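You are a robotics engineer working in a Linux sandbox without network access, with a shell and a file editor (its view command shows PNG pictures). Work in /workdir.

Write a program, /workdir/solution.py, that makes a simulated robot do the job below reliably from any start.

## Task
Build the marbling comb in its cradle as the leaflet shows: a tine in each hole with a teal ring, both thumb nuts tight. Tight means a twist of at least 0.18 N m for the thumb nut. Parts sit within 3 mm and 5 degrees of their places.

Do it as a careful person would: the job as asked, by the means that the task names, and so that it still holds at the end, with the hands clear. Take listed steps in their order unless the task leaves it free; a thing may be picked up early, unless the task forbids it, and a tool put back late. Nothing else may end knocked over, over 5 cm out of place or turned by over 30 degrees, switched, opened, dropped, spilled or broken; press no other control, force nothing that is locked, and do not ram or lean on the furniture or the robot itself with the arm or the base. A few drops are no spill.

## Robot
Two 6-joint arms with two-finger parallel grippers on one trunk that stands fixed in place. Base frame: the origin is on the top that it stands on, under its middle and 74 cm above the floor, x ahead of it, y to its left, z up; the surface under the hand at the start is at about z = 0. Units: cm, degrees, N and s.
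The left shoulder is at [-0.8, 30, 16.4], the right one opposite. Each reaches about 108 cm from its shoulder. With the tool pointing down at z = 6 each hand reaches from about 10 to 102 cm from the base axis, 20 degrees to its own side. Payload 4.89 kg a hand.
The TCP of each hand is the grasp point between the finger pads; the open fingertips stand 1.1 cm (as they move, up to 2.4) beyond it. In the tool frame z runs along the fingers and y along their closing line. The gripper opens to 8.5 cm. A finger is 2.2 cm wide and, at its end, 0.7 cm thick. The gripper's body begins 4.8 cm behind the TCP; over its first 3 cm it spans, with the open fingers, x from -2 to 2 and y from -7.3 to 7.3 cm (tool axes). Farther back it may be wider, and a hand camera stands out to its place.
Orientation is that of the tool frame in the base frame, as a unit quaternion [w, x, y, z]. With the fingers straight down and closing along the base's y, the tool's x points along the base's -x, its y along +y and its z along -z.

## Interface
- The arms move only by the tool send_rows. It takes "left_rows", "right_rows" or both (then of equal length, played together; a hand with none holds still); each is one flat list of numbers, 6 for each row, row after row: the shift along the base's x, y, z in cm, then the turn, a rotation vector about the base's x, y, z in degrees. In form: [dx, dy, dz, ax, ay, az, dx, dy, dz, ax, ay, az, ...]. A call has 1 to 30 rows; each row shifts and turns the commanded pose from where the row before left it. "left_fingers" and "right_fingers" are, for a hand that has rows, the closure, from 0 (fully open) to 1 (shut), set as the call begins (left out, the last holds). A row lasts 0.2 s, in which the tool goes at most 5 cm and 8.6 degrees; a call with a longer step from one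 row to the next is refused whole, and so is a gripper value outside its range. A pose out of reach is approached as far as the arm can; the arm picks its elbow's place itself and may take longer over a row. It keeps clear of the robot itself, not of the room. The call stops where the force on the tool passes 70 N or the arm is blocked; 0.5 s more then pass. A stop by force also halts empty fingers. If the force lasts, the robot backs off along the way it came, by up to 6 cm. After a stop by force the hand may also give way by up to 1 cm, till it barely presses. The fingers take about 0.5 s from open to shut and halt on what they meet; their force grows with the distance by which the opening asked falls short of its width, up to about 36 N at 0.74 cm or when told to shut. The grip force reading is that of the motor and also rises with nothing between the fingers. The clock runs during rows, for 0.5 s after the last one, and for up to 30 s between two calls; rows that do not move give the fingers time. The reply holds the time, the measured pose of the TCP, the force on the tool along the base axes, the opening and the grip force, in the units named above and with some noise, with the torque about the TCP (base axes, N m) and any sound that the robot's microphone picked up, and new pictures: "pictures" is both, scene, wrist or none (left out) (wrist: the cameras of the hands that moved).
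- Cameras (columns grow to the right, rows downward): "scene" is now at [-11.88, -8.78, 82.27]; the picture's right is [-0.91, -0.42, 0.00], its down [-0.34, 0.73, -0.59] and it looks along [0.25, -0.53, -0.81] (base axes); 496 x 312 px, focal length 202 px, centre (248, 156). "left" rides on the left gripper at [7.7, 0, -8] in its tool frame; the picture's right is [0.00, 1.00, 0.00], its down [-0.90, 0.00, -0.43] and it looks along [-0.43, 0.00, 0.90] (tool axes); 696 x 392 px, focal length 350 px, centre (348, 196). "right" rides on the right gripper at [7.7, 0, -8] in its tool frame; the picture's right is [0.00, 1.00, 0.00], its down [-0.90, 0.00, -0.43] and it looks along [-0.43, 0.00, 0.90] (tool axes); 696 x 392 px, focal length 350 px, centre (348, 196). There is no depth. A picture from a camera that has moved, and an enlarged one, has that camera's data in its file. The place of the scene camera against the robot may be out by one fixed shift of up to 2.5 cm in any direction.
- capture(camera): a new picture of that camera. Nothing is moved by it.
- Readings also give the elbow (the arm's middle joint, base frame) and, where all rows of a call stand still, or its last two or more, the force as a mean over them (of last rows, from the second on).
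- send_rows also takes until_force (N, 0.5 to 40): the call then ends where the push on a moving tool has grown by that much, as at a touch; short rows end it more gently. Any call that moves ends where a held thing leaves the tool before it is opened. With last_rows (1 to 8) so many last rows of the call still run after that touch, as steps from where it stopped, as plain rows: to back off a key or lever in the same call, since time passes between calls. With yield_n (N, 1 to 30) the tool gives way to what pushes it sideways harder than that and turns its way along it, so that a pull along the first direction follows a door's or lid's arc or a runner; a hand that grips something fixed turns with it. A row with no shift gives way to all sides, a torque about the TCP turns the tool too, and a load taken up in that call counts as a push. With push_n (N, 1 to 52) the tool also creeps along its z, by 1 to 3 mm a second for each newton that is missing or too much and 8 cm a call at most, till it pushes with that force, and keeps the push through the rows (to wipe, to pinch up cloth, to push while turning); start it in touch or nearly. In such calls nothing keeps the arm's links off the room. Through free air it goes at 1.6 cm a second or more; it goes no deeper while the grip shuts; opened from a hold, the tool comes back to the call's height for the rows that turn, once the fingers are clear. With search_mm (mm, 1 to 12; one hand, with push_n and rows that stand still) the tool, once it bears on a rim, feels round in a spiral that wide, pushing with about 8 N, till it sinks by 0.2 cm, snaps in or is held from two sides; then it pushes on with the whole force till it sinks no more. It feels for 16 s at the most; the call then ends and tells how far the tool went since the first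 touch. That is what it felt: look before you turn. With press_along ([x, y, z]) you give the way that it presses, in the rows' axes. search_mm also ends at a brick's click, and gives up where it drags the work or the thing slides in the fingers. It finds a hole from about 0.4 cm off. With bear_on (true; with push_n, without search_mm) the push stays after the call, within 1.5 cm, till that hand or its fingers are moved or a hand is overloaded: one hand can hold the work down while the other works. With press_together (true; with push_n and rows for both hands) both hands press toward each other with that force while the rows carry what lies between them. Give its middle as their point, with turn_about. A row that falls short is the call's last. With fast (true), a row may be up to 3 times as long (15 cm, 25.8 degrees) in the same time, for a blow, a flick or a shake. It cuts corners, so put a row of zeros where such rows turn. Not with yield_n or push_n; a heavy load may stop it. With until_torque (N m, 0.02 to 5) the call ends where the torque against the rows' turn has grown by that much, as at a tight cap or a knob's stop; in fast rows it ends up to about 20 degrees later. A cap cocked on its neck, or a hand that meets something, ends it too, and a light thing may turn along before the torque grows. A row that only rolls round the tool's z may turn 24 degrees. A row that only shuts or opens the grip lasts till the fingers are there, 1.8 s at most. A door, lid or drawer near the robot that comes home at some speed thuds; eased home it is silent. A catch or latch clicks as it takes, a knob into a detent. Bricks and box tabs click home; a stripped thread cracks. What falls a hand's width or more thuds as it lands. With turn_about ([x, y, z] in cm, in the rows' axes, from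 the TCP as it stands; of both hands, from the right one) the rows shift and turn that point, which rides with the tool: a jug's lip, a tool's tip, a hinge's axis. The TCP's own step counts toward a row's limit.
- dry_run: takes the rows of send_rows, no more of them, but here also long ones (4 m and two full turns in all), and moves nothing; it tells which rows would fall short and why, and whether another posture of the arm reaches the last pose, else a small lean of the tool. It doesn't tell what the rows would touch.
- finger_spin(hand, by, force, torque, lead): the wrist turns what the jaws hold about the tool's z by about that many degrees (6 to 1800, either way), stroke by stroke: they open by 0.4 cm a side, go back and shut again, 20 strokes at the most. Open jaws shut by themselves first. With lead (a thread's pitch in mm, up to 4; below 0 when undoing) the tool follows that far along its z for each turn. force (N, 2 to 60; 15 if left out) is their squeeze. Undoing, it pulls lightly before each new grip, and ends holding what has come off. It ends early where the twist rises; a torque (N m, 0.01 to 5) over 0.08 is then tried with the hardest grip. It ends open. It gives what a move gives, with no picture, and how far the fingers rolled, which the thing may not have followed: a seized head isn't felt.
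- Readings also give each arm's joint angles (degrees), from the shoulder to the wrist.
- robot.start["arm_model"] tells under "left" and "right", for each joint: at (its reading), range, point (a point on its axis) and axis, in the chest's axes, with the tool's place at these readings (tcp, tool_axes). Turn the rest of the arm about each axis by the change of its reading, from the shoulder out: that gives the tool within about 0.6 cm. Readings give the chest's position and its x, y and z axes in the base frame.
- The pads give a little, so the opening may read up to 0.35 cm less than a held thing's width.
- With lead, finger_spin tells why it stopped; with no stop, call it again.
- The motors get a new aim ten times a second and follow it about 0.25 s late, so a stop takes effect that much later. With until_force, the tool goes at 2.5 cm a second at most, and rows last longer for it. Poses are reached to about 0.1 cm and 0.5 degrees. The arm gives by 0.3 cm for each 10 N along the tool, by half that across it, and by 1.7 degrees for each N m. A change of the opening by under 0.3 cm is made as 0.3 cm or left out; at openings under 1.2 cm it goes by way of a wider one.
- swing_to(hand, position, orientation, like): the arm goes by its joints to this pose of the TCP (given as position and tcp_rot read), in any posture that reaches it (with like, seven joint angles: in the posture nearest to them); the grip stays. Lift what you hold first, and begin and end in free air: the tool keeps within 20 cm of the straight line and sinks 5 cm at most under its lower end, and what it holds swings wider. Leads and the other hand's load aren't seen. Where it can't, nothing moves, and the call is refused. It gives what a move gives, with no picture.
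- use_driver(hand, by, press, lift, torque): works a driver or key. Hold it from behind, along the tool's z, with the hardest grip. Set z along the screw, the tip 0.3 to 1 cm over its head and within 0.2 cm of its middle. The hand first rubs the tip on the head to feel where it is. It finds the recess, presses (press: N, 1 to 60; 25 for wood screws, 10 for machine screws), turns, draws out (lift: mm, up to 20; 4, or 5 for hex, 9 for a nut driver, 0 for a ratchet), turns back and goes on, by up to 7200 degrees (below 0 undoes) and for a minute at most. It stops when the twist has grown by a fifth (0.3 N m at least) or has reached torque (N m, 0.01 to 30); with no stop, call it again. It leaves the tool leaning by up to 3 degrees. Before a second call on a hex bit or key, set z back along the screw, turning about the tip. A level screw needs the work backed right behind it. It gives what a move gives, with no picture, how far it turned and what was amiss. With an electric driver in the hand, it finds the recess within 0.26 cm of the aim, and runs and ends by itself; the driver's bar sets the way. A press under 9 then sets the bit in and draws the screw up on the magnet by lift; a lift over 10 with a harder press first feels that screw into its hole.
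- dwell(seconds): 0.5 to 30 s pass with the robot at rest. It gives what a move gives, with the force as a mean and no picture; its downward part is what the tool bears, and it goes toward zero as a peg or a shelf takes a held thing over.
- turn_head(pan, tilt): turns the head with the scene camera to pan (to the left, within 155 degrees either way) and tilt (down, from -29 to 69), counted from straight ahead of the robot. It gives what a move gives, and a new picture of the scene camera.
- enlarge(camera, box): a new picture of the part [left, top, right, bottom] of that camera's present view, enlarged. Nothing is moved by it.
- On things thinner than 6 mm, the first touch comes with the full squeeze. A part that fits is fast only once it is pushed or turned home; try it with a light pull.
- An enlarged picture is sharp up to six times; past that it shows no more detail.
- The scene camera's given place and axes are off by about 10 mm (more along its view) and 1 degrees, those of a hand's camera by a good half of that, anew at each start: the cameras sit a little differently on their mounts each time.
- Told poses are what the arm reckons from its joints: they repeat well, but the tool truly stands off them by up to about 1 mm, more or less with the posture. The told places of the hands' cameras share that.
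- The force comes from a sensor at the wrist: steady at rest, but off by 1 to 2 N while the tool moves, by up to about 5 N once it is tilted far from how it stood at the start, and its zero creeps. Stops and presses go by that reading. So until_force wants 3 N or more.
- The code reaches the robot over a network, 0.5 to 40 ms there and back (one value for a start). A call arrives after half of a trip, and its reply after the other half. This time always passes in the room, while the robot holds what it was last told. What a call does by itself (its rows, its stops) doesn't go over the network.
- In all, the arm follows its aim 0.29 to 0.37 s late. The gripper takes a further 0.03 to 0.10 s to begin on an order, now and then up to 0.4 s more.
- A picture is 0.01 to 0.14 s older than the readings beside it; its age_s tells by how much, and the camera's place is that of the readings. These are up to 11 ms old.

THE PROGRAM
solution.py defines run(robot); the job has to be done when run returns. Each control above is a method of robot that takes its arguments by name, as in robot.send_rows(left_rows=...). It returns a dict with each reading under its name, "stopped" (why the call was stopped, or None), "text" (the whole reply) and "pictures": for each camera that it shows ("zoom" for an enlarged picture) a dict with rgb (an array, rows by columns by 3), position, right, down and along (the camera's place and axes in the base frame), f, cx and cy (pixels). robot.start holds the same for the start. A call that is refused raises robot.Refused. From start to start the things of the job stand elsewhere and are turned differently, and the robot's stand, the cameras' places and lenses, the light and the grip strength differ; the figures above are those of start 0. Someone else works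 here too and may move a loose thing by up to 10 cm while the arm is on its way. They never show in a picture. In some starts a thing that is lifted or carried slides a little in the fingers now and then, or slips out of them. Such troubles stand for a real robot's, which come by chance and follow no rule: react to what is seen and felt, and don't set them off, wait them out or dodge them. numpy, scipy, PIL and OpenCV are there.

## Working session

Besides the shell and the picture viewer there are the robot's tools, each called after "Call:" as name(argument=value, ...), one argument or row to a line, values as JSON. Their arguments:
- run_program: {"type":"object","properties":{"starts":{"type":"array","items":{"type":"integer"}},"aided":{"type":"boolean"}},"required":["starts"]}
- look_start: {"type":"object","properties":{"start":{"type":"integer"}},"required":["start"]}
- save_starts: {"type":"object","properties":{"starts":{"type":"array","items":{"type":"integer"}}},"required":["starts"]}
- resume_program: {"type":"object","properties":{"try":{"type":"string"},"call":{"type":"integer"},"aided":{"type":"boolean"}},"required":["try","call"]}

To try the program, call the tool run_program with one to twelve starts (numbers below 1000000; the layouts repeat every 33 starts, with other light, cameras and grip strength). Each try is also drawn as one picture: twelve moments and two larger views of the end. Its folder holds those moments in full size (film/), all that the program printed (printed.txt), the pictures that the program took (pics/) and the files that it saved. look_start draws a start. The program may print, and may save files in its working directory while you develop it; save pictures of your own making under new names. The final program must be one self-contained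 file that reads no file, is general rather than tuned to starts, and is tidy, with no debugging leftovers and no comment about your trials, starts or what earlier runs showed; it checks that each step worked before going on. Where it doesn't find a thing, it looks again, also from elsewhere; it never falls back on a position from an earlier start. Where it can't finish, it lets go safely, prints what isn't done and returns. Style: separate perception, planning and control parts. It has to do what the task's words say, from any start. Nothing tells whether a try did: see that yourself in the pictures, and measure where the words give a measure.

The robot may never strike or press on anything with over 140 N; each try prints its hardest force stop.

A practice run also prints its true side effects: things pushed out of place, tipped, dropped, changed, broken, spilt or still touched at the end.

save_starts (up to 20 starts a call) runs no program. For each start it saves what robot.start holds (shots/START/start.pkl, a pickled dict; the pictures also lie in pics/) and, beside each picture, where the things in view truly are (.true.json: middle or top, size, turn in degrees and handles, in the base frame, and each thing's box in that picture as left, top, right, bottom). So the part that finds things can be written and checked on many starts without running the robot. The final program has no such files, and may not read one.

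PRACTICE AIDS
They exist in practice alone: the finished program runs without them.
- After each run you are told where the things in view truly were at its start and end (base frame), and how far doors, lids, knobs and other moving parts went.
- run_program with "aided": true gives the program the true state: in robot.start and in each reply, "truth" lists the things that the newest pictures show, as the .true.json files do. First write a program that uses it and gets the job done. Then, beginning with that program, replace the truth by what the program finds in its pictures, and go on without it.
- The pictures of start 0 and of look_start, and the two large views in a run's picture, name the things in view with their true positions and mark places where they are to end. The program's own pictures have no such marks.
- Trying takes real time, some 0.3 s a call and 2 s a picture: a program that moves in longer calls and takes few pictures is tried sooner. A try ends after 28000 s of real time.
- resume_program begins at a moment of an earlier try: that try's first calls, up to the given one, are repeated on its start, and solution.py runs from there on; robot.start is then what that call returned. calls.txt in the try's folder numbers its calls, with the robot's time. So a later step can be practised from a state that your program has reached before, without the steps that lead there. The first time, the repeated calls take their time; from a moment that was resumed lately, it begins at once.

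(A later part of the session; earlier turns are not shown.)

```bash
cd /workdir/dev; cat parts/50_planning*
```

```text
# =============================================================================
# Planning
# =============================================================================

# Room is told in four figures: what the robot's own limits leave, the gap from the arm to the things,
# the gap from the held part to the things, and the height of hand and part over the travel floor.
CLOSE = np.array([0.0, 0.12, -np.inf, -np.inf])
TRAVEL = np.array([1.5, 2.0, 2.0, 0.0])
AMPLE = 6.0  # more room than this is not told apart
LOW_FLOOR, HIGH_FLOOR = 7.0, 29.0  # over the job's loose things, and over whatever else may stand about
SWING = np.array([1.0, 1.0, 0.7, 0.5, 0.45, 0.25])  # about how far the hand goes for a degree of each joint
TUCKED = np.array([[0, -15, 100, 85, 90, 0], [0, -40, 110, 70, 90, 0]], float)
LEANS = np.array([0, 12, -12, 22, -22, 32, -32, 42, -42, 52], float)
HOVER = 2.0  # a held part is aimed from this far over its seat
STAND_OFF = 9.0  # the empty hand comes and goes along its own axis, and looks from this far back
STOP_OVER_COST = 8.0
LONGEST_STROKE = 210.0


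@dataclass
class Rig:
    """An arm as it is to move: its opening, and the part that it holds with its pose in the tool frame."""

    side: str
    opening: float
    kind: Kind = None
    held: np.ndarray = None


@dataclass
class Move:
    """One carry: which hand takes the part, how (the tool's pose in the part's frame), and where to."""

    cost: float
    side: str
    grip: np.ndarray
    seat: Seat


@dataclass
class Stroke:
    """How a nut is turned: which hand, its pose in the nut's frame at the stroke's start, and how far it turns."""

    cost: float
    side: str
    grip: np.ndarray
    arc: float


@cache
def grips(kind, to_carry=True):
    """The tool's poses, in a part's frame, in which it can be held, and what each costs.

    A round part is carried only so that the camera sees past it to its seat.
    """
    lean, offset = grid(LEANS[(LEANS > -15) | (kind.period > 0) | (not to_carry)], kind.hold.offsets)
    axes, slant = tool_axes(0, lean), np.radians(np.abs(lean))
    low_corner = np.interp(np.abs(lean), [0, 20, 45], [1.1, 0.6, 0.3])
    tips = vec(offset + np.sign(lean) * (1.1 * np.cos(slant) - low_corner), 0, kind.hold.lowest + 1.1 * np.sin(slant))
    poses = frame(axes[:, :3, :3], tips - finger_reach(kind.hold.width) * axes[:, :3, 2])
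    centres, radii = hand_shape(kind.hold.opening).moved(poses).spheres()
    clear = np.min([box.distance(centres) - radii for box in kind.boxes], (0, 2)) > 0.2
    return poses[clear], ((lean / np.where(lean < 0, 16, 25)) ** 2 + 0.3 * np.abs(offset))[clear]


def turns(kind):
    """The turns about its upright that leave a part as it is."""
    return turn(z=np.arange(0, 360, kind.period or 15))


def swing(start, end):
    return norm((end - start) * SWING)


class Planner:
    """Chooses postures and routes from what is known of the robot and the table."""

    def __init__(self, body, world):
        self.body, self.world, self.rest, self.known = body, world, {}, {}

    def idle(self, side):
        """The posture of the other arm while this one works."""
        return self.rest.get(OTHER[side], self.body.joints(OTHER[side]))

    def room(self, rig, joints, idle=None):
        """The four figures of room for each posture; idle is the other arm's posture, if not the present one."""
        joints = np.asarray(joints, float)
        room = np.full(joints.shape[:-1] + (4,), -np.inf)
        arm, other = ARMS[rig.side], OTHER[rig.side]
        able = arm.slack(np.nan_to_num(joints)) > -1
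        if not able.any():
            return room
        joints, idle = joints[able], self.body.joints(other) if idle is None else idle
        tool, links = arm.pose(joints), arm.links(joints, arm.KEEP_OUT_RADII)
        idle_tool, idle_opening = ARMS[other].pose(idle), self.body.opening(other)
        hand = hand_keep_out(rig.opening).moved(tool)
        rest_of_robot = (HEAD_COLUMN + ARMS[other].links(idle, arm.KEEP_OUT_RADII)
                         + hand_keep_out(idle_opening).moved(idle_tool))
        limits = [arm.slack(joints), (hand + links[arm.WRIST]).gaps(links[arm.ROOT]).min(-1) - KEEP_OUT,
                  (hand + links[arm.MOVING]).gaps(rest_of_robot).min(-1) - KEEP_OUT]
        links = arm.links(joints, arm.TRUE_RADII)
        hand = hand_shape(rig.opening).moved(tool)
        limits.append(4 * (self.gap(links[arm.SHOULDERS]) - 0.2))
        arm_gap, load_gap, height = self.gap(hand + links[arm.OUTER]), np.full(len(joints), AMPLE), self.height(hand)
        if rig.kind:
            load = rig.kind.hold.rods.moved(tool @ np.broadcast_to(rig.held, able.shape + (4, 4))[able])
            robot = links[arm.ROOT] + ARMS[other].links(idle, arm.TRUE_RADII) + HEAD_COLUMN
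            limits.append(load.gaps(robot + hand_shape(idle_opening).moved(idle_tool)).min(-1) - 1.0)
            load_gap, height = self.gap(load), np.minimum(height, self.height(load))
        room[able] = np.stack([np.min(limits, 0), arm_gap, load_gap, height], -1)
        return room

    def gap(self, rods):
        """The least gap from the rods to the table and the things on it."""
        centres, radii = rods.spheres()
        gaps = np.minimum(centres[..., 2] - radii, AMPLE)
        for thing in self.world.things:
            near = norm(centres - thing.middle()) < radii + 1.3 * thing.kind.size + AMPLE
            points, sizes = centres[near], np.broadcast_to(radii, near.shape)[near]
            if len(points):
                gaps[near] = np.min([gaps[near]] + [box.distance(points) - sizes for box in thing.boxes()], 0)
        return gaps.min(-1)

    def height(self, rods):
        """How far the rods stay over the travel floor, which is low only round the job's things."""
        ends, radii = np.concatenate([rods.a, rods.b], -2), np.tile(rods.radius, 2)
        away = np.full(ends.shape[:-1], np.inf)
        for thing in self.world.things if self.rest else ():
            if thing.kind is not LEAFLET:
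                away = np.minimum(away, norm((ends - thing.middle())[..., :2]) - thing.kind.size)
        return (ends[..., 2] - radii - np.interp(away, [16, 30], [LOW_FLOOR, HIGH_FLOOR])).min(-1)

    # ---- routes ----

    def route(self, rig, goal):
        """Postures that lead from the present one to the goal in straight legs of the joints, or None."""
        arm = ARMS[rig.side]
        ends = np.stack([self.body.joints(rig.side), goal])
        ends_room = np.maximum(self.room(rig, ends), -20)

        def passable(joints):
            easing = ends_room - 0.1 + 0.12 * swing(joints[:, None], ends)[..., None]
            return (self.room(rig, joints) >= np.minimum(easing.min(1), TRAVEL)).all(-1)

        def leg_is_free(start, end):
            return passable(np.linspace(start, end, int(swing(start, end) / 1.5) + 3)[1:-1]).all()

        if leg_is_free(*ends):
            return [goal]
        line = arm.pose(np.linspace(*ends, 5))
        outward = unit((origin(line) - arm.foot) * [1, 1, 0])
        stops = [arm.joints(shift(*(out * outward + up * UP).T) @ line)
                 for out, up in ((0, 4), (0, 10), (0, 22), (7, 4), (12, 12), (-10, 10), (-20, 22))]
        headings = np.concatenate([ends[:, 0], np.arange(ends[:, 0].min() - 30, ends[:, 0].max() + 31, 30)])
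        heading, posture, roll = grid(headings, range(len(TUCKED)), ends[:, 5])
        stops.append(TUCKED[posture] + np.outer(heading, np.eye(6)[0]) + np.outer(roll, np.eye(6)[5]))
        stops = np.concatenate(stops)
        stops = np.concatenate([ends, stops[(self.room(rig, stops) >= TRAVEL).all(-1)]])
        lengths, checked = swing(stops[:, None], stops) + 8, set()
        lengths[0, 1] = 0
        for _ in range(250):
            before, way = dijkstra(lengths, indices=0, return_predecessors=True)[1], [1]
            if before[1] < 0:
                break
            while way[0]:
                way.insert(0, before[way[0]])
            for leg in zip(way, way[1:]):
                if leg not in checked and not leg_is_free(*stops[list(leg)]):
                    lengths[leg] = 0
                    break
                checked.add(leg)
            else:
                return list(stops[way[1:]])
        return None

    def choose_rests(self):
        """For each arm, the folded posture in which it is least in the other one's way."""
        places = np.concatenate([carry(self.world.all(CRADLE)[0].pose, dots([-10, -5, 0, 5, 10], [0], 12))]
                                + [[thing.middle() + 6 * UP] for thing in self.world.things if thing.kind.hold])
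        place, yaw, lean = grid(range(len(places)), np.arange(0, 360, 45), (0, 25))
        chosen = {}
        for side, arm in ARMS.items():
            working = ARMS[OTHER[side]]
            joints = working.joints(shift(*places[place].T) @ tool_axes(yaw, lean))
            joints = joints[working.slack(np.nan_to_num(joints)) > 0]
            busy = (working.links(joints, arm.KEEP_OUT_RADII)[arm.MOVING]
                    + hand_keep_out(4).moved(working.pose(joints)))
            rests = TUCKED[0] + np.outer(np.arange(-165, 166, 15), np.eye(6)[0])
            rests = rests[(self.room(Rig(side, FULL_OPENING), rests, TUCKED[0] - [90, 0, 0, 0, 0, 0]) >= TRAVEL).all(-1)]
            gaps = [np.minimum(busy.gaps(arm.links(rest, arm.KEEP_OUT_RADII)
                                         + hand_keep_out(4).moved(arm.pose(rest))).min(-1), 6).sum() for rest in rests]
            chosen[side] = rests[np.argmax(np.array(gaps) / max(len(joints), 1) - 0.0005 * np.abs(rests[:, 0]))]
        self.rest = chosen

    def sweep(self, side):
        """The headings between which the arm's shoulder can turn from its rest without meeting a thing."""
        arm, headings = ARMS[side], np.arange(-180.0, 181, 2)
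        links = arm.links(TUCKED[0] + np.outer(headings, np.eye(6)[0]), arm.TRUE_RADII)
        barred, rest = headings[self.gap(links[arm.SHOULDERS]) < 0.5], self.rest[side][0]
        return barred[barred < rest].max(initial=-180) + 2, barred[barred > rest].min(initial=180) - 2

    # ---- viewpoints ----

    def viewpoints(self, sides, points, weights, distance, unlike=()):
        """Hands and postures whose camera sees the most of the weighted points, the best first.

        Postures in which the tool is turned like one of the unlike poses count less.
        """
        aims, left = [], weights.copy()
        while len(aims) < 10 and left.max() > 0.05 * weights.max():
            aims.append(points[left.argmax()])
            left[norm(points - aims[-1]) < 0.3 * distance] = 0
        aims.append(np.average(points, axis=0, weights=weights))
        aim, yaw, slope = grid(range(len(aims)), np.arange(0, 360, 30), (0, 18, 36))
        axes = (tool_axes(yaw, slope - 25.5) @ CAMERA)[:, :3, :3]
        tools = frame(axes, np.array(aims)[aim] - distance * axes[:, :, 2]) @ inverse(CAMERA)
        leaflets, choices = [box for thing in self.world.all(LEAFLET) for box in thing.boxes()], []
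        for side in sides:
            arm, other, idle = ARMS[side], ARMS[OTHER[side]], self.idle(side)
            rig, joints = Rig(side, self.body.opening(side)), arm.joints(tools)
            low, high = self.sweep(side) if self.rest else (-180, 180)
            fine = ((self.room(rig, joints, idle) >= TRAVEL + [0.5, 0.5, 0, 0]).all(-1)
                    & (joints[:, 0] > low) & (joints[:, 0] < high))
            joints, poses = joints[fine], tools[fine]
            in_tool = carry(inverse(poses), points)
            x, y, z = np.moveaxis(carry(inverse(CAMERA), in_tool), -1, 0)
            seen = (np.abs(x) < 0.88 * z) & (np.abs(y) < 0.48 * z) & (norm(vec(x, y, z)) < 1.5 * distance)
            for box in finger_boxes(rig.opening):
                seen &= ~box.blocks(origin(CAMERA), in_tool)
            worth = 1 / (1 + swing(self.body.joints(side), joints) / 400)
            for pose in unlike:
                worth = worth * np.clip(norm(step_between(pose, poses)[:, 3:]) / 110, 0.05, 1)
            in_the_way = HEAD_COLUMN + other.links(idle, arm.TRUE_RADII) + hand_shape(4)[8:].moved(other.pose(idle))
            for k in np.argsort(-(seen @ weights) * worth)[:50]:
                links = in_the_way + arm.links(joints[k], arm.TRUE_RADII)[arm.ROOT]
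                clear = ~hidden(origin(poses[k] @ CAMERA), points[seen[k]], leaflets, links)
                choices.append((weights[seen[k]] @ clear * worth[k], side, joints[k]))
        return [choice[1:] for choice in sorted(choices, key=lambda choice: -choice[0]) if choice[0] > 0]

    # ---- carries ----

    def strain(self, side, kind, tools, held, rise, stand_off=STAND_OFF):
        """What it costs to work at each pose of the tool; infinite where it cannot be done.

        The empty hand needs its stand-off behind the pose, the loaded one a rise above it.
        """
        arm, idle, (low, high) = ARMS[side], self.idle(side), self.sweep(side)
        joints = arm.joints(np.stack([tools, tools @ shift(z=-stand_off), shift(z=rise) @ tools]))
        with np.errstate(invalid="ignore"):
            fine = ((swing(joints[:1], joints) < 45) & (joints[..., 0] > low) & (joints[..., 0] < high)).all(0)
        room = np.full(tools.shape[:-2] + (4,), np.inf)
        for stage, loaded in zip(joints, (False, False, True)):
            load = (kind, np.broadcast_to(held, tools.shape)[fine]) if loaded else ()
            room[fine] = np.minimum(room[fine], self.room(Rig(side, kind.hold.opening, *load), stage[fine], idle))
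            fine &= (room >= CLOSE).all(-1)
        cost = 6 * np.clip(1 - room[..., 0] / 3.2, 0, 1) ** 2 + 2 * np.clip(1 - room[..., 1] / 0.6, 0, 1) ** 2
        return np.where(fine, cost, np.inf)

    def ways(self, side, kind, pose, rise):
        """What it costs to hold a part at that pose, for each of its grips and turns."""
        key = (side, kind, rise, np.array([pose] + [thing.pose for thing in self.world.things]).tobytes())
            holds = grips(kind)[0][:, None]
            self.known[key] = self.strain(side, kind, pose @ turns(kind) @ holds, inverse(holds), rise)

    def moves(self, part, seat):
        """The carries that take the part straight to the seat, the best first."""
        kind, moves = part.kind, []
        holds, costs = grips(kind)
        for side in SIDES:
            with self.world.supposing(without=[part]):
                takes = self.ways(side, kind, part.pose, lift_for(part))
                if not np.isfinite(takes).any():
                    continue
                puts = self.ways(side, kind, shift(z=seat.fall) @ seat.pose, seat.depth + HOVER)
            reach = swing(self.body.joints(side), ARMS[side].joints(part.pose @ turns(kind) @ holds[:, None]))
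            totals = takes + np.nan_to_num(reach) / 250 + (costs + puts.min(1))[:, None]
            moves += [Move(totals[g, t], side, turns(kind)[t] @ holds[g], seat)
                      for g, t in np.argwhere(np.isfinite(totals))]
        return sorted(moves, key=lambda move: move.cost)

    def cost(self, part, seat):
        return min([move.cost for move in self.moves(part, seat)[:1]], default=np.inf)

    def free_seats(self, part, near):
        """Places where the part can be set down for a while, those near the given point first."""
        if part.kind is TINE:
            seats = [seat for holder in self.world.all(HOLDER) for seat in holder_seats(holder)]
            return sorted([seat for seat in seats if not self.world.occupant(seat)],
                          key=lambda seat: norm(origin(seat.pose) - near))
        bare, (length, width) = self.world.bare, part.kind.boxes[0].half[:2]
        middles = bare[(bare[:, :2] % 3 == 0).all(1)]
        place, yaw = grid(range(len(middles)), np.arange(0, part.kind.period or 1, 30))
        poses = flat(*middles[place, :2].T, yaw)
        patch = dots(np.arange(-length - 1, length + 1.1), np.arange(-width - 2, width + 2.1), 0)
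        cells = np.round(carry(poses, patch)) @ [1000, 1, 0]
        poses = poses[np.isin(cells, bare @ [1000, 1, 0]).mean(1) > 0.95]
        with self.world.supposing(without=[part]):
            rods = part.kind.hold.rods.moved(poses)
            centres, radii = rods.spheres()
            poses = poses[np.min([box.distance(centres) - radii for box in self.world.boxes()], (0, 2)) > 2.5]
        return [Seat(None, pose) for pose in poses[np.argsort(norm(origin(poses) - near))]]

    def stop_overs(self, part, seat, meanwhile=()):
        """Carries to places from which the part can go on to the seat, with the given things added by then."""
        found, seats = [], self.free_seats(part, (origin(seat.pose) + origin(part.pose)) / 2)
        for count, stop in enumerate(seats[:12] + seats[12::max(1, len(seats) // 50)]):
            with self.world.supposing(without=[part], added=meanwhile):
                onward = self.cost(Thing(part.kind, stop.local, stop.base), seat)
            if np.isfinite(onward):
                found += [Move(move.cost + onward, move.side, move.grip, stop) for move in self.moves(part, stop)[:2]]
            if found and min(move.cost for move in found) < 3 + 0.2 * count:
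                break
        return sorted(found, key=lambda move: move.cost)

    def options(self, part, seat, patience):
        """Carries that bring the part on toward the seat: straight ones up to that cost, stop-overs, the rest."""
        straight = self.moves(part, seat)
        yield from [move for move in straight if move.cost < patience][:10]
        yield from self.stop_overs(part, seat)[:8]
        yield from [move for move in straight if move.cost >= patience][:10]

    def pairs(self, parts, seats):
        """Which part is to go to which seat, as cost, part and seat; the easiest first."""
        with self.world.supposing(without=[part for part in parts if part.kind is TINE]):
            costs = np.array([[min(self.cost(part, seat), 3 * STOP_OVER_COST) for seat in seats] for part in parts])
        pairs = [(costs[p, s], parts[p], seats[s]) for p, s in zip(*linear_sum_assignment(costs))]
        return sorted(pairs, key=lambda pair: pair[0])

    def puts(self, rig, seat):
        """The poses, in the seat's frame, at which the held part can be let go; the best first."""
        for fall in seat.fall * np.arange(1, 4):
            places = shift(z=fall) @ turns(rig.kind)
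            tools, rise = seat.pose @ places @ inverse(rig.held), seat.depth + HOVER
            costs = self.strain(rig.side, rig.kind, tools, rig.held, rise)
            if np.isfinite(costs).any():
                costs += np.nan_to_num(swing(self.body.joints(rig.side), ARMS[rig.side].joints(tools))) / 250
                return [places[k] for k in np.argsort(costs) if np.isfinite(costs[k])]
        return []

    def strokes(self, seat):
        """Ways to turn a nut clockwise on that stud, the best first."""
        (holds, costs), step, strokes = grips(NUT, to_carry=False), 7.5, []
        down = seat.pose @ shift(z=NUT_DOWN - seat.local[2, 3])
        axes = turn(z=-np.arange(0, 360, step)) @ holds[:, None]
        for side in SIDES:
            with self.world.supposing(without=[self.world.occupant(seat)]):
                turning, coming = (self.strain(side, NUT, down @ axes, inverse(holds[:, None]), NUT_CATCH, back)
                                   for back in (0.0, STAND_OFF))
            joints = ARMS[side].joints(down @ axes)
            smooth = np.nan_to_num(swing(joints, np.roll(joints, 1, 1)), nan=99) < 15
            worst = turning
            for count in range(1, int(LONGEST_STROKE / step) + 1):
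                worst = np.maximum(worst, np.roll(np.where(smooth, turning, np.inf), -count, 1))
                totals = np.maximum(worst, np.roll(coming, -(count // 2), 1)) + 0.3 * costs[:, None] + 300 / (count * step)
                strokes += [Stroke(totals[g, t], side, axes[g, t], count * step)
                            for g, t in enumerate(totals.argmin(1)) if np.isfinite(totals[g, t])]
        return sorted(strokes, key=lambda stroke: stroke.cost)


def lift_for(part):
    """How far a part has to be raised to be clear of where it sits."""
    return max(LOW_FLOOR + 0.5 - part.pose[2, 3], 3.0 if part.base is None else SHANK + 1.5 if part.kind is TINE else 4.0)
```

```bash
cd /workdir/dev; cat parts/40_perception* parts/45_stock* parts/46_checks*
```

```text
# =============================================================================
# Perception
# =============================================================================

# Paints as log(red / green) and log(blue / green) against the grey of the table, and their spreads.
PAINTS = {"wood": (0.24, -0.46, 0.14, 0.2), "walnut": (0.38, -0.22, 0.16, 0.14), "brass": (0.22, -1.0, 0.24, 0.34),
          "teal": (-0.8, -0.03, 0.4, 0.2), "blue": (-0.55, 0.36, 0.28, 0.18), "grey": (0.0, 0.0, 0.13, 0.17)}
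LEAST_STEP = {"warm": 0.16, "cool": 0.16, "dark": 0.16, "light": 0.14, "paper": 0.08, "any": 0.08}
SIGHT = 90.0  # things are looked for up to this far from the camera
ON_TABLE = np.array([3.0, 3.0, 1e-3, 1e-3, 1e-3, 30.0])  # how far a fit may move a thing, for each freedom
UNCALIBRATED = np.array([3.0, 3.0, 0.7, 1.0, 1.0, 30.0])
ANY_WAY = np.array([1.0, 1.0, 1.0, 5.0, 5.0, 5.0])
NEARLY_KNOWN = np.array([0.2, 0.2, 0.15, 0.4, 0.4, 0.5])
AS_GRIPPED = np.array([0.12, 0.1, 0.015, 1.2, 1.2, 0.6])
SLID = np.array([0.5, 0.1, 0.3, 1.2, 6.0, 0.6])
PADS = (0, 0, 1.7)  # where the pads bear on a part, in the tool frame
MOUNT_ERROR = np.array([0.5, 0.5, 0.5, 0.6, 0.6, 0.6])
WANTED = {LEAFLET: 1, CRADLE: 1, SPINE: 1, HOLDER: 2, BAR: 1, NUT: 2}
LEAST_WORTH = 0.09


class View:
    """One picture, with the place of its camera and the pieces of the robot that stand before it."""

    def __init__(self, side, picture, mount, fingers, links, whole=None):
        axes = Rotation.from_matrix(np.stack([picture[key] for key in ("right", "down", "along")], 1))
        self.told = frame(axes.as_matrix(), np.array(picture["position"], float))
        self.focal, self.centre = picture["f"], np.array([picture["cx"], picture["cy"]]) - 0.5
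        self.side, self.mount, self.fingers, self.links = side, mount, fingers, links
        self.colours = cv2.GaussianBlur(picture["rgb"].astype(np.float32), (0, 0), 0.7)
        logs = np.log(self.colours + 10)
        self.size = np.array(logs.shape[1::-1])
        light, tint = logs.mean(-1), logs[..., ::2] - logs[..., 1:2]
        if whole is None:
            grey = (norm(tint) < 0.2) & (light > np.quantile(light, 0.3))
            self.table = (np.median(light[grey]), np.median(tint[grey], 0)) if grey.any() else (light.mean(), 0)
        else:
            self.table = whole.table
        self.light, self.tint = light - self.table[0], tint - self.table[1]

    @property
    def pose(self):
        return self.told @ twist(self.mount)

    def project(self, points, mount=None):
        camera = self.pose if mount is None else self.told @ twist(mount)
        local = (points - origin(camera)) @ camera[:3, :3]
        return local[..., :2] / np.maximum(local[..., 2:], 0.1) * self.focal + self.centre

    def ground(self, pixels, z):
        """The points at height z that these pixels look at."""
        rays = vec(*np.moveaxis((pixels - self.centre) / self.focal, -1, 0), 1) @ self.pose[:3, :3].T
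        return origin(self.pose) + rays * ((z - self.pose[2, 3]) / np.minimum(rays[..., 2], -1e-3))[..., None]

    def scale(self, points):
        """Pixels for each cm at these points."""
        return self.focal / np.maximum((points - origin(self.pose)) @ self.pose[:3, 2], 1)

    def sees(self, points, boxes=()):
        eye, pixels = origin(self.pose), self.project(points)
        seen = ((pixels > 3) & (pixels < self.size - 4)).all(-1)
        seen[seen] = ~hidden(eye, points[seen], self.fingers + list(boxes), self.links)
        return seen

    def sample(self, image, pixels):
        flat_pixels = pixels.reshape(-1, 2)
        x, y = (np.clip(flat_pixels[:, k], 0, self.size[k] - 1) for k in (0, 1))
        return map_coordinates(image, [y, x], order=1).reshape(pixels.shape[:-1])

    def paint(self, name):
        """For each pixel, how like that paint it is, from 0 to 1."""
        if name == "slate":
            return self.paint("grey") * np.clip((-0.25 - self.light) / 0.25, 0, 1)
        if name == "ink":
            return np.clip((-0.25 - self.light) / 0.3, 0, 1)
        red, blue, red_spread, blue_spread = PAINTS[name]
        off = ((self.tint[..., 0] - red) / red_spread) ** 2 + ((self.tint[..., 1] - blue) / blue_spread) ** 2
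        return np.exp(-0.25 * off ** 2)

    def cue(self, name):
        """Pictures in which a solid with that cue is higher than its surroundings."""
        warmth = self.tint[..., 0] - self.tint[..., 1]
        return {"warm": [warmth], "cool": [-warmth], "dark": [-self.light], "light": [self.light],
                "paper": [self.light + warmth], "any": [self.light, 0.7 * warmth]}[name]


def hidden(eye, points, boxes, links):
    """Whether a box or a link of the robot lies between the eye and each point."""
    near = points + 0.2 * unit(eye - points)
    behind = (segment_distance(eye[..., None, :], near[..., None, :], links.a, links.b) < links.radius).any(-1)
    for box in boxes:
        behind |= box.blocks(eye, near)
    return behind


@dataclass
class Trace:
    """Points on the outlines of a thing, and where a picture shows an edge for them."""

    view: View
    points: np.ndarray
    normals: np.ndarray
    pixels: np.ndarray
    found: np.ndarray
    telling: np.ndarray
    in_view: float

    def misfit(self, pose, mount=None):
        return dot(self.view.project(carry(pose, self.points), mount) - self.pixels, self.normals)

    def shown(self, pose):
        """The share of the telling outlines in view that the picture bears out; ends count as much as sides."""
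        allowed = np.maximum(1.3, 0.06 * self.view.scale(carry(pose, self.points)))
        agrees = self.found & (np.abs(self.misfit(pose)) < allowed)
        lengthwise = unit(np.diff(self.view.project(carry(pose, [(0, 0, 0), (1, 0, 0)])), axis=0))
        ends = np.abs(dot(self.normals, lengthwise)) > 0.7
        groups = [agrees[self.telling & these] for these in (ends, ~ends)]
        weights = [min(len(group), 8) for group in groups]
        return sum(group.mean() * w for group, w in zip(groups, weights) if w) / max(sum(weights), 1)


def outline(view, solid, pose):
    """Points along a solid's outline, in its own frame, with the outward direction in the picture."""
    pixels = view.project(carry(pose, solid.corners))
    hull = cv2.convexHull(pixels.astype(np.float32), returnPoints=False).ravel()
    ends = np.roll(hull, -1)
    sides = pixels[ends] - pixels[hull]
    way = np.concatenate([[0], np.cumsum(norm(sides))])
    count = int(np.clip(way[-1] / 5, 8, 160))
    along = (np.arange(count) + 0.5) / count * way[-1]
    side = np.clip(np.searchsorted(way, along) - 1, 0, len(hull) - 1)
    part = ((along - way[side]) / (norm(sides)[side] + 1e-9))[:, None]
    points = solid.corners[hull[side]] * (1 - part) + solid.corners[ends[side]] * part
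    normals = unit(sides[side][:, ::-1] * [1, -1])
    return points, normals * np.sign(dot(normals, pixels[hull[side]] - pixels[hull].mean(0)))[:, None]


def find_edges(view, cue, pixels, normals, reach):
    """For each pixel the clearest edge of that cue along its normal, within reach pixels."""
    offsets = np.arange(-np.ceil(reach) - 4, np.ceil(reach) + 4.1, 0.5)
    lines = pixels[:, None] + offsets[:, None] * normals[:, None]
    lines = lines + np.array([-1.5, 0, 1.5])[:, None, None, None] * (normals[:, ::-1] * [1, -1])[:, None]

    def falls(images):
        return np.stack([-8 * gaussian_filter1d(view.sample(image, lines).mean(0), 1.6, order=1, mode="nearest")
                         for image in images], -1)

    def best_peak(curves, around, width):
        near = (offsets[1:-1] - around) / width
        peaks = (curves[:, 1:-1] >= curves[:, :-2]) & (curves[:, 1:-1] > curves[:, 2:]) & (np.abs(near) <= 1)
        liking = peaks * np.clip(curves[:, 1:-1], 0, None) * np.exp(-near ** 2)
        best = liking.argmax(1) + 1
        before, at, after = (curves[np.arange(len(best)), best + k] for k in (-1, 0, 1))
        exact = offsets[best] + 0.25 * (before - after) / np.minimum(before - 2 * at + after, -1e-6)
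        return exact, at * (liking.max(1) > 0)

    steps = falls(view.cue(cue))
    rough, step = best_peak(norm(steps) if cue == "any" else steps[..., 0], 0, reach)
    exact, contrast = best_peak(norm(falls(np.moveaxis(view.colours, -1, 0))), rough[:, None], 2.5)
    found = step > LEAST_STEP[cue]
    return pixels + (found * np.where(contrast > 0, exact, rough))[:, None] * normals, found


def trace(view, kind, pose, error, boxes=(), solids=None):
    """Looks for a thing's outlines within error cm of where the pose puts them."""
    solids = [solid for solid in solids or kind.solids
              if solid.telling or np.ptp(solid.corners, axis=0).max() > 1.6 * error]
    outlines = [outline(view, solid, pose) for solid in solids]
    points, normals = (np.concatenate(column) for column in zip(*outlines))
    owner = np.repeat(np.arange(len(solids)), [len(line[0]) for line in outlines])
    cues, telling = (np.array([getattr(solid, key) for solid in solids])[owner] for key in ("cue", "telling"))
    places = carry(pose, points)
    own = [Box(pose @ box.pose, box.half * (1 if kind.period else [0.85, 0.85, 1]) - 0.1) for box in kind.boxes]
    seen = view.sees(places, own + list(boxes))
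    reach = max(2.5, error * np.median(view.scale(places)))
    pixels, found = view.project(places), np.zeros(len(points), bool)
    for cue in set(cues[seen]):
        these = seen & (cues == cue)
        pixels[these], found[these] = find_edges(view, cue, pixels[these], normals[these], reach)
    in_view = seen[telling].mean() if telling.any() else seen.mean()
    return Trace(view, points[seen], normals[seen], pixels[seen], found[seen], telling[seen], in_view)


@dataclass
class Fit:
    pose: np.ndarray
    shown: float  # share of the outlines in view that the pictures bear out
    in_view: float
    doubt: float  # how far its ends may be off, level
    traces: list

    @property
    def worth(self):
        """How much this fit speaks for the thing being there."""
        return (self.shown - 0.72) * self.in_view ** 2 if self.in_view > 0.4 else 0.0


def fit(views, kind, guess, error, freedom=ON_TABLE, boxes=(), pivot=np.eye(4), solids=None):
    """Moves a thing's pose, about the pivot in its frame, till its outlines lie on the pictures' edges."""
    def posed(x):
        return guess @ pivot @ twist(x * freedom) @ inverse(pivot)

    x, spread = np.zeros(6), np.eye(6)
    for reach in np.geomspace(error, min(error, 0.12), 5):
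        traces = [trace(view, kind, posed(x), reach, boxes, solids) for view in views]
        noise = [max(0.5, 0.25 * reach * view.scale(origin(guess))) for view in views]

        def misfits(x):
            pose = posed(x)
            return np.concatenate([t.misfit(pose)[t.found] / n for t, n in zip(traces, noise)])

        x, spread = robust_solve(misfits, x)
    pose = posed(x)
    traces = [trace(view, kind, pose, min(error, 0.12), boxes, solids) for view in views]
    weights = [t.telling.sum() + 1e-6 for t in traces]
    doubt = np.sqrt(np.diag(spread)) * freedom
    return Fit(pose, np.average([t.shown(pose) for t in traces], weights=weights), max(t.in_view for t in traces),
               norm(doubt[:2]) + np.radians(doubt[5]) * kind.size * (kind.period > 0), traces)


def robust_solve(misfits, x):
    """Least squares that discounts outliers; each unknown is expected within 1 of 0. Also gives the covariance."""
    for _ in range(4):
        now = misfits(x)
        slopes = np.stack([(misfits(x + 1e-4 * axis) - now) / 1e-4 for axis in np.eye(len(x))], 1)
        weighted = slopes.T / (1 + (now / 2) ** 2) ** 2 / 4
        spread = np.linalg.inv(weighted @ slopes + np.eye(len(x)))
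        x = x - spread @ (weighted @ now + x)
    return x, spread


def propose(view, kind, boxes, z=0.0, count=4):
    """Rough poses at which the picture has a thing's paints."""
    step, anchor = min(1.0, kind.size / 3), kind.marks[0].points[0]
    columns, rows = (np.arange(2, size, 4) for size in view.size)
    pixels = np.stack(grid(columns, rows), -1).astype(float)
    places = view.ground(pixels, z + anchor[2])
    clear = view.sees(places, boxes) & (norm(places - origin(view.pose)) < SIGHT)
    clear_image = cv2.resize(clear.reshape(len(columns), -1).T.astype(np.uint8), tuple(view.size.tolist()),
                             interpolation=cv2.INTER_NEAREST)
    blur = 0.25 * step * view.focal / view.pose[2, 3]
    paints = {marks.paint: cv2.GaussianBlur(view.paint(marks.paint), (0, 0), blur) for marks in kind.marks}
    seeds = places[clear & (view.sample(paints[kind.marks[0].paint], pixels) > 0.3)]
    seeds = vec(*(np.unique(np.round(seeds[:, :2] / step), axis=0) * step).T, z + anchor[2])
    yaws = np.arange(0, kind.period, np.clip(70 / kind.size, 5, 12)) if kind.period else np.zeros(1)
    scores = np.zeros((len(yaws), len(seeds)))
    for marks in kind.marks:
        image = np.where(clear_image > 0, paints[marks.paint], np.nan)
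        image[[0, -1]] = image[:, [0, -1]] = np.nan
        least = 0.75 * len(marks.points) if marks.weight > 0 else 1
        for row, yaw in zip(scores, yaws):
            at = view.project(seeds[:, None] + carry(turn(z=yaw), marks.points - anchor))
            at = np.clip(at + 0.5, 0, view.size - 1).astype(int)
            values = image[at[..., 1], at[..., 0]]
            row += marks.weight * np.nansum(values, 1) / np.maximum(np.isfinite(values).sum(1), least)
    poses = []
    while len(poses) < count and scores.max(initial=0) > 0.4:
        yaw, seed = np.unravel_index(scores.argmax(), scores.shape)
        poses.append(shift(*seeds[seed]) @ turn(z=yaws[yaw]) @ shift(*-anchor))
        scores[:, norm(seeds - seeds[seed]) < np.clip(kind.size / 2, 2.5, 6)] = 0
    return poses


def spot(view, kind, freedom=ON_TABLE, boxes=()):
    """Fits of the things of that kind that a picture shows standing on the table."""
    fits = [fit([view], kind, guess, np.clip(kind.size / 5, 0.6, 1.2 + kind.size / 30), freedom, boxes)
            for guess in propose(view, kind, boxes)]
    return sorted([f for f in fits if f.worth > 0], key=lambda f: -f.worth)


def same_place(kind, one, other, distance):
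    turned = (yaw_of(one) - yaw_of(other) + kind.period / 2) % kind.period - kind.period / 2 if kind.period else 0
    return norm(origin(one) - origin(other)) < distance and abs(turned) < 4 * distance


def in_conflict(kind, sighting, things):
    """Whether a sighting lies in or behind one of the things."""
    middle = origin(sighting.pose @ kind.boxes[0].pose)
    eye = origin(sighting.traces[0].view.pose)
    return any(box.distance(middle) < 0.3 or (thing.kind is LEAFLET and box.blocks(eye, middle))
               for thing in things for box in thing.boxes())


class Stock:
    """Gathers what a number of pictures show into one list of things, and finds the cameras' mounts from them."""

    def __init__(self):
        self.views, self.sightings, self.evidence = [], {kind: [] for kind in WANTED}, {}

    def add(self, view):
        self.views.append(view)
        for kind, sightings in self.sightings.items():
            sightings += spot(view, kind, UNCALIBRATED)

    def things(self):
        """For each kind as many things as are wanted, the best attested ones."""
        self.evidence = {}
        for kind, count in WANTED.items():
            for _ in range(count):
                free = [f for f in self.sightings[kind] if not in_conflict(kind, f, self.evidence)]
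                groups = [[f] + [g for g in free if g is not f and same_place(kind, f.pose, g.pose, 2.8)]
                          for f in sorted(free, key=lambda f: -f.worth)]
                best = max(groups, key=lambda group: sum(f.worth for f in group), default=[])
                if sum(f.worth for f in best) > LEAST_WORTH:
                    pose = best[0].pose
                    self.evidence[Thing(kind, flat(*origin(pose)[:2], yaw_of(pose) * (kind.period > 0)))] = best
        return list(self.evidence)

    def leads(self):
        """Points of things that are still wanted and that some picture hints at."""
        lacking = [kind for kind, count in WANTED.items() if sum(t.kind is kind for t in self.evidence) < count]
        hints = [(f.worth, carry(f.pose, kind.marks[0].points)) for kind in lacking for f in self.sightings[kind]
                 if not in_conflict(kind, f, self.evidence)]
        return [points for _, points in sorted(hints, key=lambda hint: -hint[0])]

    def bare_table(self):
        """Points among the job's things, 1 cm apart, at which the pictures show nothing else."""
        boxes = [thing.boxes()[0] for thing in self.evidence if thing.kind is not LEAFLET]
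        corners = np.concatenate([carry(box.pose, oblong(*2 * box.half[:2], 0))[:, :2] for box in boxes])
        cells = dots(*(np.arange(np.floor(axis.min()) - 3, axis.max() + 4) for axis in corners.T), 0)
        sides = ConvexHull(corners).equations
        cells = cells[(cells[:, :2] @ sides[:, :2].T + sides[:, 2]).max(1) < 3]
        bare = np.min([box.distance(cells) for box in boxes], 0) < 1.5
        for view in self.views:
            table = view.paint("grey") * (np.abs(view.light) < 0.35)
            bare |= view.sees(cells) & (view.sample(table, view.project(cells)) > 0.5)
        return cells[bare]

    def calibrate(self, mounts):
        """Adjusts the mounts and the things till all sightings agree; gives each hand's remaining doubt in cm."""
        things = [thing for thing in self.evidence if thing.kind is not LEAFLET]
        starts = [thing.pose for thing in things]
        seen = [(k, f.traces[0], SIDES.index(f.traces[0].view.side), turn(z=180 * np.round(
            (yaw_of(f.pose) - yaw_of(thing.pose)) / 180) if thing.kind.period else yaw_of(f.pose)))
                for k, thing in enumerate(things) for f in self.evidence[thing]]

        def unpack(x):
            moves = x[12:].reshape(-1, 3) * ON_TABLE[[0, 1, 5]] * [[1, 1, t.kind.period > 0] for t in things]
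            return x[:12].reshape(2, 6) * MOUNT_ERROR, starts @ flat(*moves.T)

        x = np.zeros(12 + 3 * len(things))
        for noise in (8.0, 2.5, 0.7):
            def misfits(x):
                offsets, poses = unpack(x)
                return np.concatenate([t.misfit(poses[k] @ turned, offsets[side])[t.found] / noise
                                       for k, t, side, turned in seen])

            x, spread = robust_solve(misfits, x)
        offsets, poses = unpack(x)
        for side, offset in zip(SIDES, offsets):
            mounts[side][:] = offset
        for thing, pose in zip(things, poses):
            thing.put(pose)
        return dict(zip(SIDES, norm((np.sqrt(np.diag(spread))[:12].reshape(2, 6) * MOUNT_ERROR)[:, :3])))


def ringed_holes(view, spine):
    """The holes that have a teal ring, or None if the picture does not tell for every hole."""
    rings = np.array([carry(spine.pose, circle(0.52, SPINE_TOP, x, y, 12)) for x, y in HOLES])
    seen = view.sees(rings)
    teal = (view.sample(view.paint("teal"), view.project(rings)) * seen).sum(1) / np.maximum(seen.sum(1), 1)
    if (seen.mean(1) < 0.5).any() or (np.abs(teal - 0.3) < 0.1).any():
        return None
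    return [hole for hole, share in zip(HOLES, teal) if share > 0.3]


def shows_tine(view, pose, boxes):
    """Whether a tine's bare metal head shows where that pose puts it; None if the place is out of sight."""
    inside = np.concatenate([circle(0.3, z, count=8) for z in (SHANK + 0.3, TINE_TOP)])
    if view.sees(carry(pose, inside), boxes).mean() < 0.7:
        return None
    head = fit([view], TINE, pose, 0.25, np.array([0.12, 0.12, 0.1, 0.5, 0.5, 1e-3]), boxes, solids=TINE.solids[:1])
    pixels = view.project(carry(head.pose, inside))
    grey, light = view.sample(view.paint("grey"), pixels).mean(), view.sample(view.light, pixels).mean()
    print("   tine?", round(head.shown, 2), round(grey, 2), round(light, 2))
    return grey > 0.6 and head.shown + min(abs(light), 0.3) > 0.6


def fit_held(view, kind, tool, held):
    """Where a held part sits in the fingers: about as before, or else slid and swivelled between the pads."""
    across = unit(held[1, :3] * [1, 1, 0])
    pivot = frame(np.stack([np.cross(across, UP), across, UP], 1), carry(inverse(held), [PADS])[0])

    def attempt(slide, error, freedom):
        return fit([view], kind, tool @ held @ pivot @ slide @ inverse(pivot), error, freedom, pivot=pivot)

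    snug = attempt(np.eye(4), 0.25, AS_GRIPPED)
    change = step_between(tool @ held @ pivot, snug.pose @ pivot)
    if not kind.period and snug.shown > 0.8 and norm(change[:3]) < 0.25 and norm(change[3:]) < 3:
        return snug
    best = attempt(np.eye(4), 0.8 if kind.period else 0.3, SLID)
    if best.shown < 0.8:
        x, z, swivel = grid((-0.6, 0, 0.6), (-0.4, 0.2), (-16, -6, 6, 16))
        fits = [best] + [attempt(slide, 0.4, SLID) for slide in shift(x, 0, z) @ turn(y=swivel)]
        best = max(fits, key=lambda f: f.shown * min(f.in_view, fits[0].in_view))
    return best
```

```bash
cd /workdir/dev; cat parts/60_control*; cat hook.py rec.py mk.sh replay.py ed.py
```

```text
# =============================================================================
# Control
# =============================================================================

ROW_SHIFT, ROW_TURN, CALL_ROWS = 4.6, 8.0, 30


class Body:
    """The robot: its latest readings, its cameras, and the moves that it is given."""

    def __init__(self, robot):
        self.robot, self.state = robot, dict(robot.start)
        self.mounts = {side: np.zeros(6) for side in SIDES}  # how far each camera sits off its told place

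    def call(self, control, **arguments):
        try:
            reply = getattr(self.robot, control)(**arguments)
        except self.robot.Refused as refusal:
            raise Failure(f"{control} was refused: {refusal}") from refusal
        self.state.update(reply)
        return reply

    # ---- readings ----

    def pose(self, side):
        axes = Rotation.from_quat(np.roll(self.state[side + "_tcp_rot"], -1)).as_matrix()
        return frame(axes, self.state[side + "_position"])

    def joints(self, side):
        return np.delete(np.array(self.state[side + "_joint angles"], float), 2)

    def opening(self, side):
        return self.state[side + "_opening"]

    def holds(self, side, kind):
        return abs(self.opening(side) - kind.hold.width + 0.05) < 0.35 and self.state[side + "_grip_force"] > 6

    def wrench(self, side):
        """Force on the tool, and torque about the TCP."""
        return np.array(self.state[side + "_ft_force"], float), np.array(self.state[side + "_ft_torque"], float)

    # ---- cameras ----

    def view(self, side, picture, whole=None):
        arm, other = ARMS[side], OTHER[side]
        links = (HEAD_COLUMN + arm.links(self.joints(side), arm.TRUE_RADII)[arm.ROOT]
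                 + ARMS[other].links(self.joints(other), arm.TRUE_RADII)
                 + hand_shape(self.opening(other)).moved(self.pose(other)))
        fingers = [box.moved(self.pose(side)) for box in finger_boxes(self.opening(side))]
        return View(side, picture, self.mounts[side], fingers, links, whole)

    def look(self, side):
        return self.view(side, self.call("capture", camera=side)["pictures"][side])

    def magnify(self, side, whole, points):
        """An enlarged picture of the part of the whole view that holds the points."""
        pixels = np.clip(whole.project(points), 0, whole.size)
        size = whole.size * np.clip((np.ptp(pixels, axis=0) / whole.size).max() + 0.03, 0.25, 1)
        corner = np.clip((pixels.min(0) + pixels.max(0) - size) / 2, 0, whole.size - size)
        box = [int(value) for value in (*corner, *(corner + size))]
        return self.view(side, self.call("enlarge", camera=side, box=box)["pictures"]["zoom"], whole)

    # ---- moves ----

    def rows(self, side, poses):
        return step_between(np.concatenate([[self.pose(side)], poses[:-1]]), poses)

    def follow(self, side, poses, opening=None, **options):
        """Takes the tool through the poses, one for each row; tells whether it was stopped."""
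        rows = self.rows(side, np.asarray(poses))
        if opening is not None:
            options[side + "_fingers"] = float(np.clip(1 - opening / FULL_OPENING, 0, 1))
        for first in range(0, len(rows), CALL_ROWS):
            options[side + "_rows"] = rows[first:first + CALL_ROWS].ravel().tolist()
            stopped = self.call("send_rows", **options)["stopped"]
            if stopped and "left the tool" in stopped and not opening:
                raise Dropped(f"the part slipped from the {side} hand")
            if stopped:
                return True
        return False

    def set_fingers(self, side, opening):
        self.follow(side, [self.pose(side)], opening)

    def glide(self, side, goal, pace=1.0, **options):
        """A straight move at that share of the top speed; tells whether it was stopped."""
        start = self.pose(side)
        return self.follow(side, between(start, goal, eased(effort(step_between(start, goal)) / pace)), **options)

    def settle(self, side, goal):
        """Takes out what is left between the tool and the goal."""
        for _ in range(3):
            left = step_between(self.pose(side), goal)
            if norm(left[:3]) < 0.04 and norm(left[3:]) < 0.25:
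                return
            self.glide(side, goal, 0.5)
        if norm(left[:3]) > 0.5 or norm(left[3:]) > 2:
            raise Failure(f"the {side} hand falls short of its aim")

    def lower(self, side, goal, entry, touch):
        """Goes straight down to the goal or a touch, creeping at the end and at that height over it.

        Gives how far the tool stays short.
        """
        heights = [self.pose(side)[2, 3] - goal[2, 3]]
        while heights[-1] > 0:
            creep = heights[-1] < 0.5 or -0.5 < heights[-1] - entry < 0.6
            heights.append(max(0.0, heights[-1] - (0.1 if creep else 0.3)))
        self.follow(side, shift(z=heights[1:] or [0.0]) @ goal, until_force=touch)
        return self.pose(side)[2, 3] - goal[2, 3]

    def route_poses(self, side, route):
        arm, poses = ARMS[side], []
        for start, end in zip([self.joints(side)] + route, route):
            fine = np.linspace(start, end, 100)
            along = arm.pose(fine)
            spent = np.concatenate([[0], np.cumsum(effort(step_between(along[:-1], along[1:])) + 1e-6)])
            shares = np.interp(eased(spent[-1]) * spent[-1], spent, np.linspace(0, 1, len(fine)))
            poses.append(arm.pose(start + shares[:, None] * (end - start)))
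        return np.concatenate(poses)

    def travel(self, side, route, opening=None):
        poses = self.route_poses(side, route)
        if self.follow(side, np.concatenate([poses, poses[-1:]]), opening):
            raise Failure(f"the {side} arm was stopped on its way")
        if swing(self.joints(side), route[-1]) > 8:
            raise Failure(f"the {side} arm did not arrive")

    def can_follow(self, side, route, then=()):
        """Asks the robot whether it could go along the route, and from there straight through further poses."""
        poses = self.route_poses(side, route)
        picks = np.linspace(len(poses) - 1, 0, min(len(poses), CALL_ROWS - len(then)))[::-1]
        poses = np.array([*poses[np.round(picks).astype(int)], *then])
        try:
            return "every row is in reach" in self.call("dry_run", **{side + "_rows": self.rows(side, poses).ravel().tolist()})["text"]
        except Failure:
            return False


def effort(steps):
    """How many rows each step takes at the top speed."""
    return np.maximum(norm(steps[..., :3]) / ROW_SHIFT, norm(steps[..., 3:]) / ROW_TURN)


def eased(rows):
    """How far along a move of that many full rows each row ends, if it starts and stops gently."""
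    for count in range(1, int(rows) + 6):
        order = np.arange(count)
        sizes = np.minimum(1, np.minimum(0.5 * (order + 1), 0.3 * (count - order)))
        if sizes.sum() >= rows:
            break
    return np.cumsum(sizes) / sizes.sum()




_run = run
def run(robot):
    import sys, traceback, pickle, time, builtins
    sys.path.insert(0, '/workdir/dev')
    from rec import Rec
    np.set_printoptions(suppress=True, linewidth=200, precision=2)
    robot = Rec(robot)
    def dev_print(*a):
        line = ' '.join(map(str, a))
        robot.out.write('## ' + line + '\n')
        if not line.startswith('   ') and not line[:1].isdigit():
            builtins.print(f"[{robot.n}] {line}")
    _run.__globals__['print'] = dev_print
    try:
        _run(robot)
    except Exception:
        dev_print(traceback.format_exc()[-900:])
    dev_print('END', robot.state['time'], 'cpu', round(time.process_time()))
    robot.save()
import pickle, numpy as np
class Rec:
    """wraps the robot, keeps the readings of each picture"""
    def __init__(s,robot): s._r=robot; s.start=robot.start; s.Refused=robot.Refused; s.log=[]; s.n=0; s.out=open('trace.txt','w',buffering=1); s.state={k:v for k,v in robot.start.items() if k not in('pictures','arm_model')}; s.first=dict(s.state)
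    def __getattr__(s,name):
        f=getattr(s._r,name)
        def g(**k):
            s.n+=1; r=f(**k); s.state.update({a:b for a,b in r.items() if a!='pictures'}); st=s.state
            if name in('capture','enlarge'): s.log.append((name,k['camera'],dict(s.state)))
            line=f"{s.n} {st['time']:.1f} {name}"
            for side in('left','right'):
                if side+'_rows' in k and name=='send_rows':
                    R=np.reshape(k[side+'_rows'],(-1,6))
                    line+=f" {side[0]} n{len(R)} d{R.sum(0).round(2).tolist()} {({a:round(b,2) for a,b in k.items() if 'rows' not in a}) or ''} p{st[side+'_position']} F{st[side+'_ft_force']} T{st[side+'_ft_torque']} o{st[side+'_opening']} g{st[side+'_grip_force']} {('TOUCH' if 'as much as was asked' in (r['stopped'] or '') else (r['stopped'] or ''))}"
            snd=[l for l in r['text'].split('\n') if 'sound' in l.lower() or 'heard' in l.lower()]
            s.out.write(line.replace(', ',' ')+(' '+' '.join(snd)[:80] if snd else '')+'\n')
            return r
        return g
    def save(s): pickle.dump((s.first,s.log),open('states.pkl','wb'))
#!/bin/sh
cd /workdir/dev; sh build.sh; cat sol.py hook.py > ../solution.py; python3 -m py_compile ../solution.py
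from plib import *
import pickle, glob
NAMES={'comb spine':SPINE,'comb handle bar':BAR,'thumb nut':NUT,'tine holder':HOLDER,'comb cradle':CRADLE,'comb leaflet':LEAFLET,'comb tine':TINE}
class Fake:
    def __init__(s,st): s.start=st
def load(run):
    first,log=pickle.load(open(run+'/states.pkl','rb'))
    files=[f[:-4] for f in sorted(glob.glob(run+'/pics/*.png')) if '/000_' not in f]
    body=Body(Fake(first)); views=[]; truth={}
    for (c,cam,st),f in zip(log,files):
        for t in st.get('truth',[]): truth[(t['name'],round(t['centre'][0]/1.5),round(t['centre'][1]/1.5))]=t
        if cam=='scene': continue
        body.state=st; p=vis0.load(f); v=body.view(cam,p,views[-1].whole if c=='enlarge' else None); v.rgb=p['rgb']; v.name=f.split('/')[-1]; v.side=cam; v.state=st
        v.whole=views[-1].whole if c=='enlarge' else v; views.append(v)
    return body,views,list(truth.values())
RUNS=sorted(glob.glob('/workdir/runs/01[56]_start*'),key=lambda r:int(r.split('start')[1]))
def sub(p,*pairs):
    p='/workdir/dev/parts/'+p; s=open(p).read()
    for a,b in pairs:
        assert s.count(a)==1,(p,s.count(a),a); s=s.replace(a,b)
    open(p,'w').write(s)
def cut(p,a,b):
    s=open('/workdir/dev/parts/'+p).read(); i=s.index(a); return s[i:s.index(b,i)]
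```

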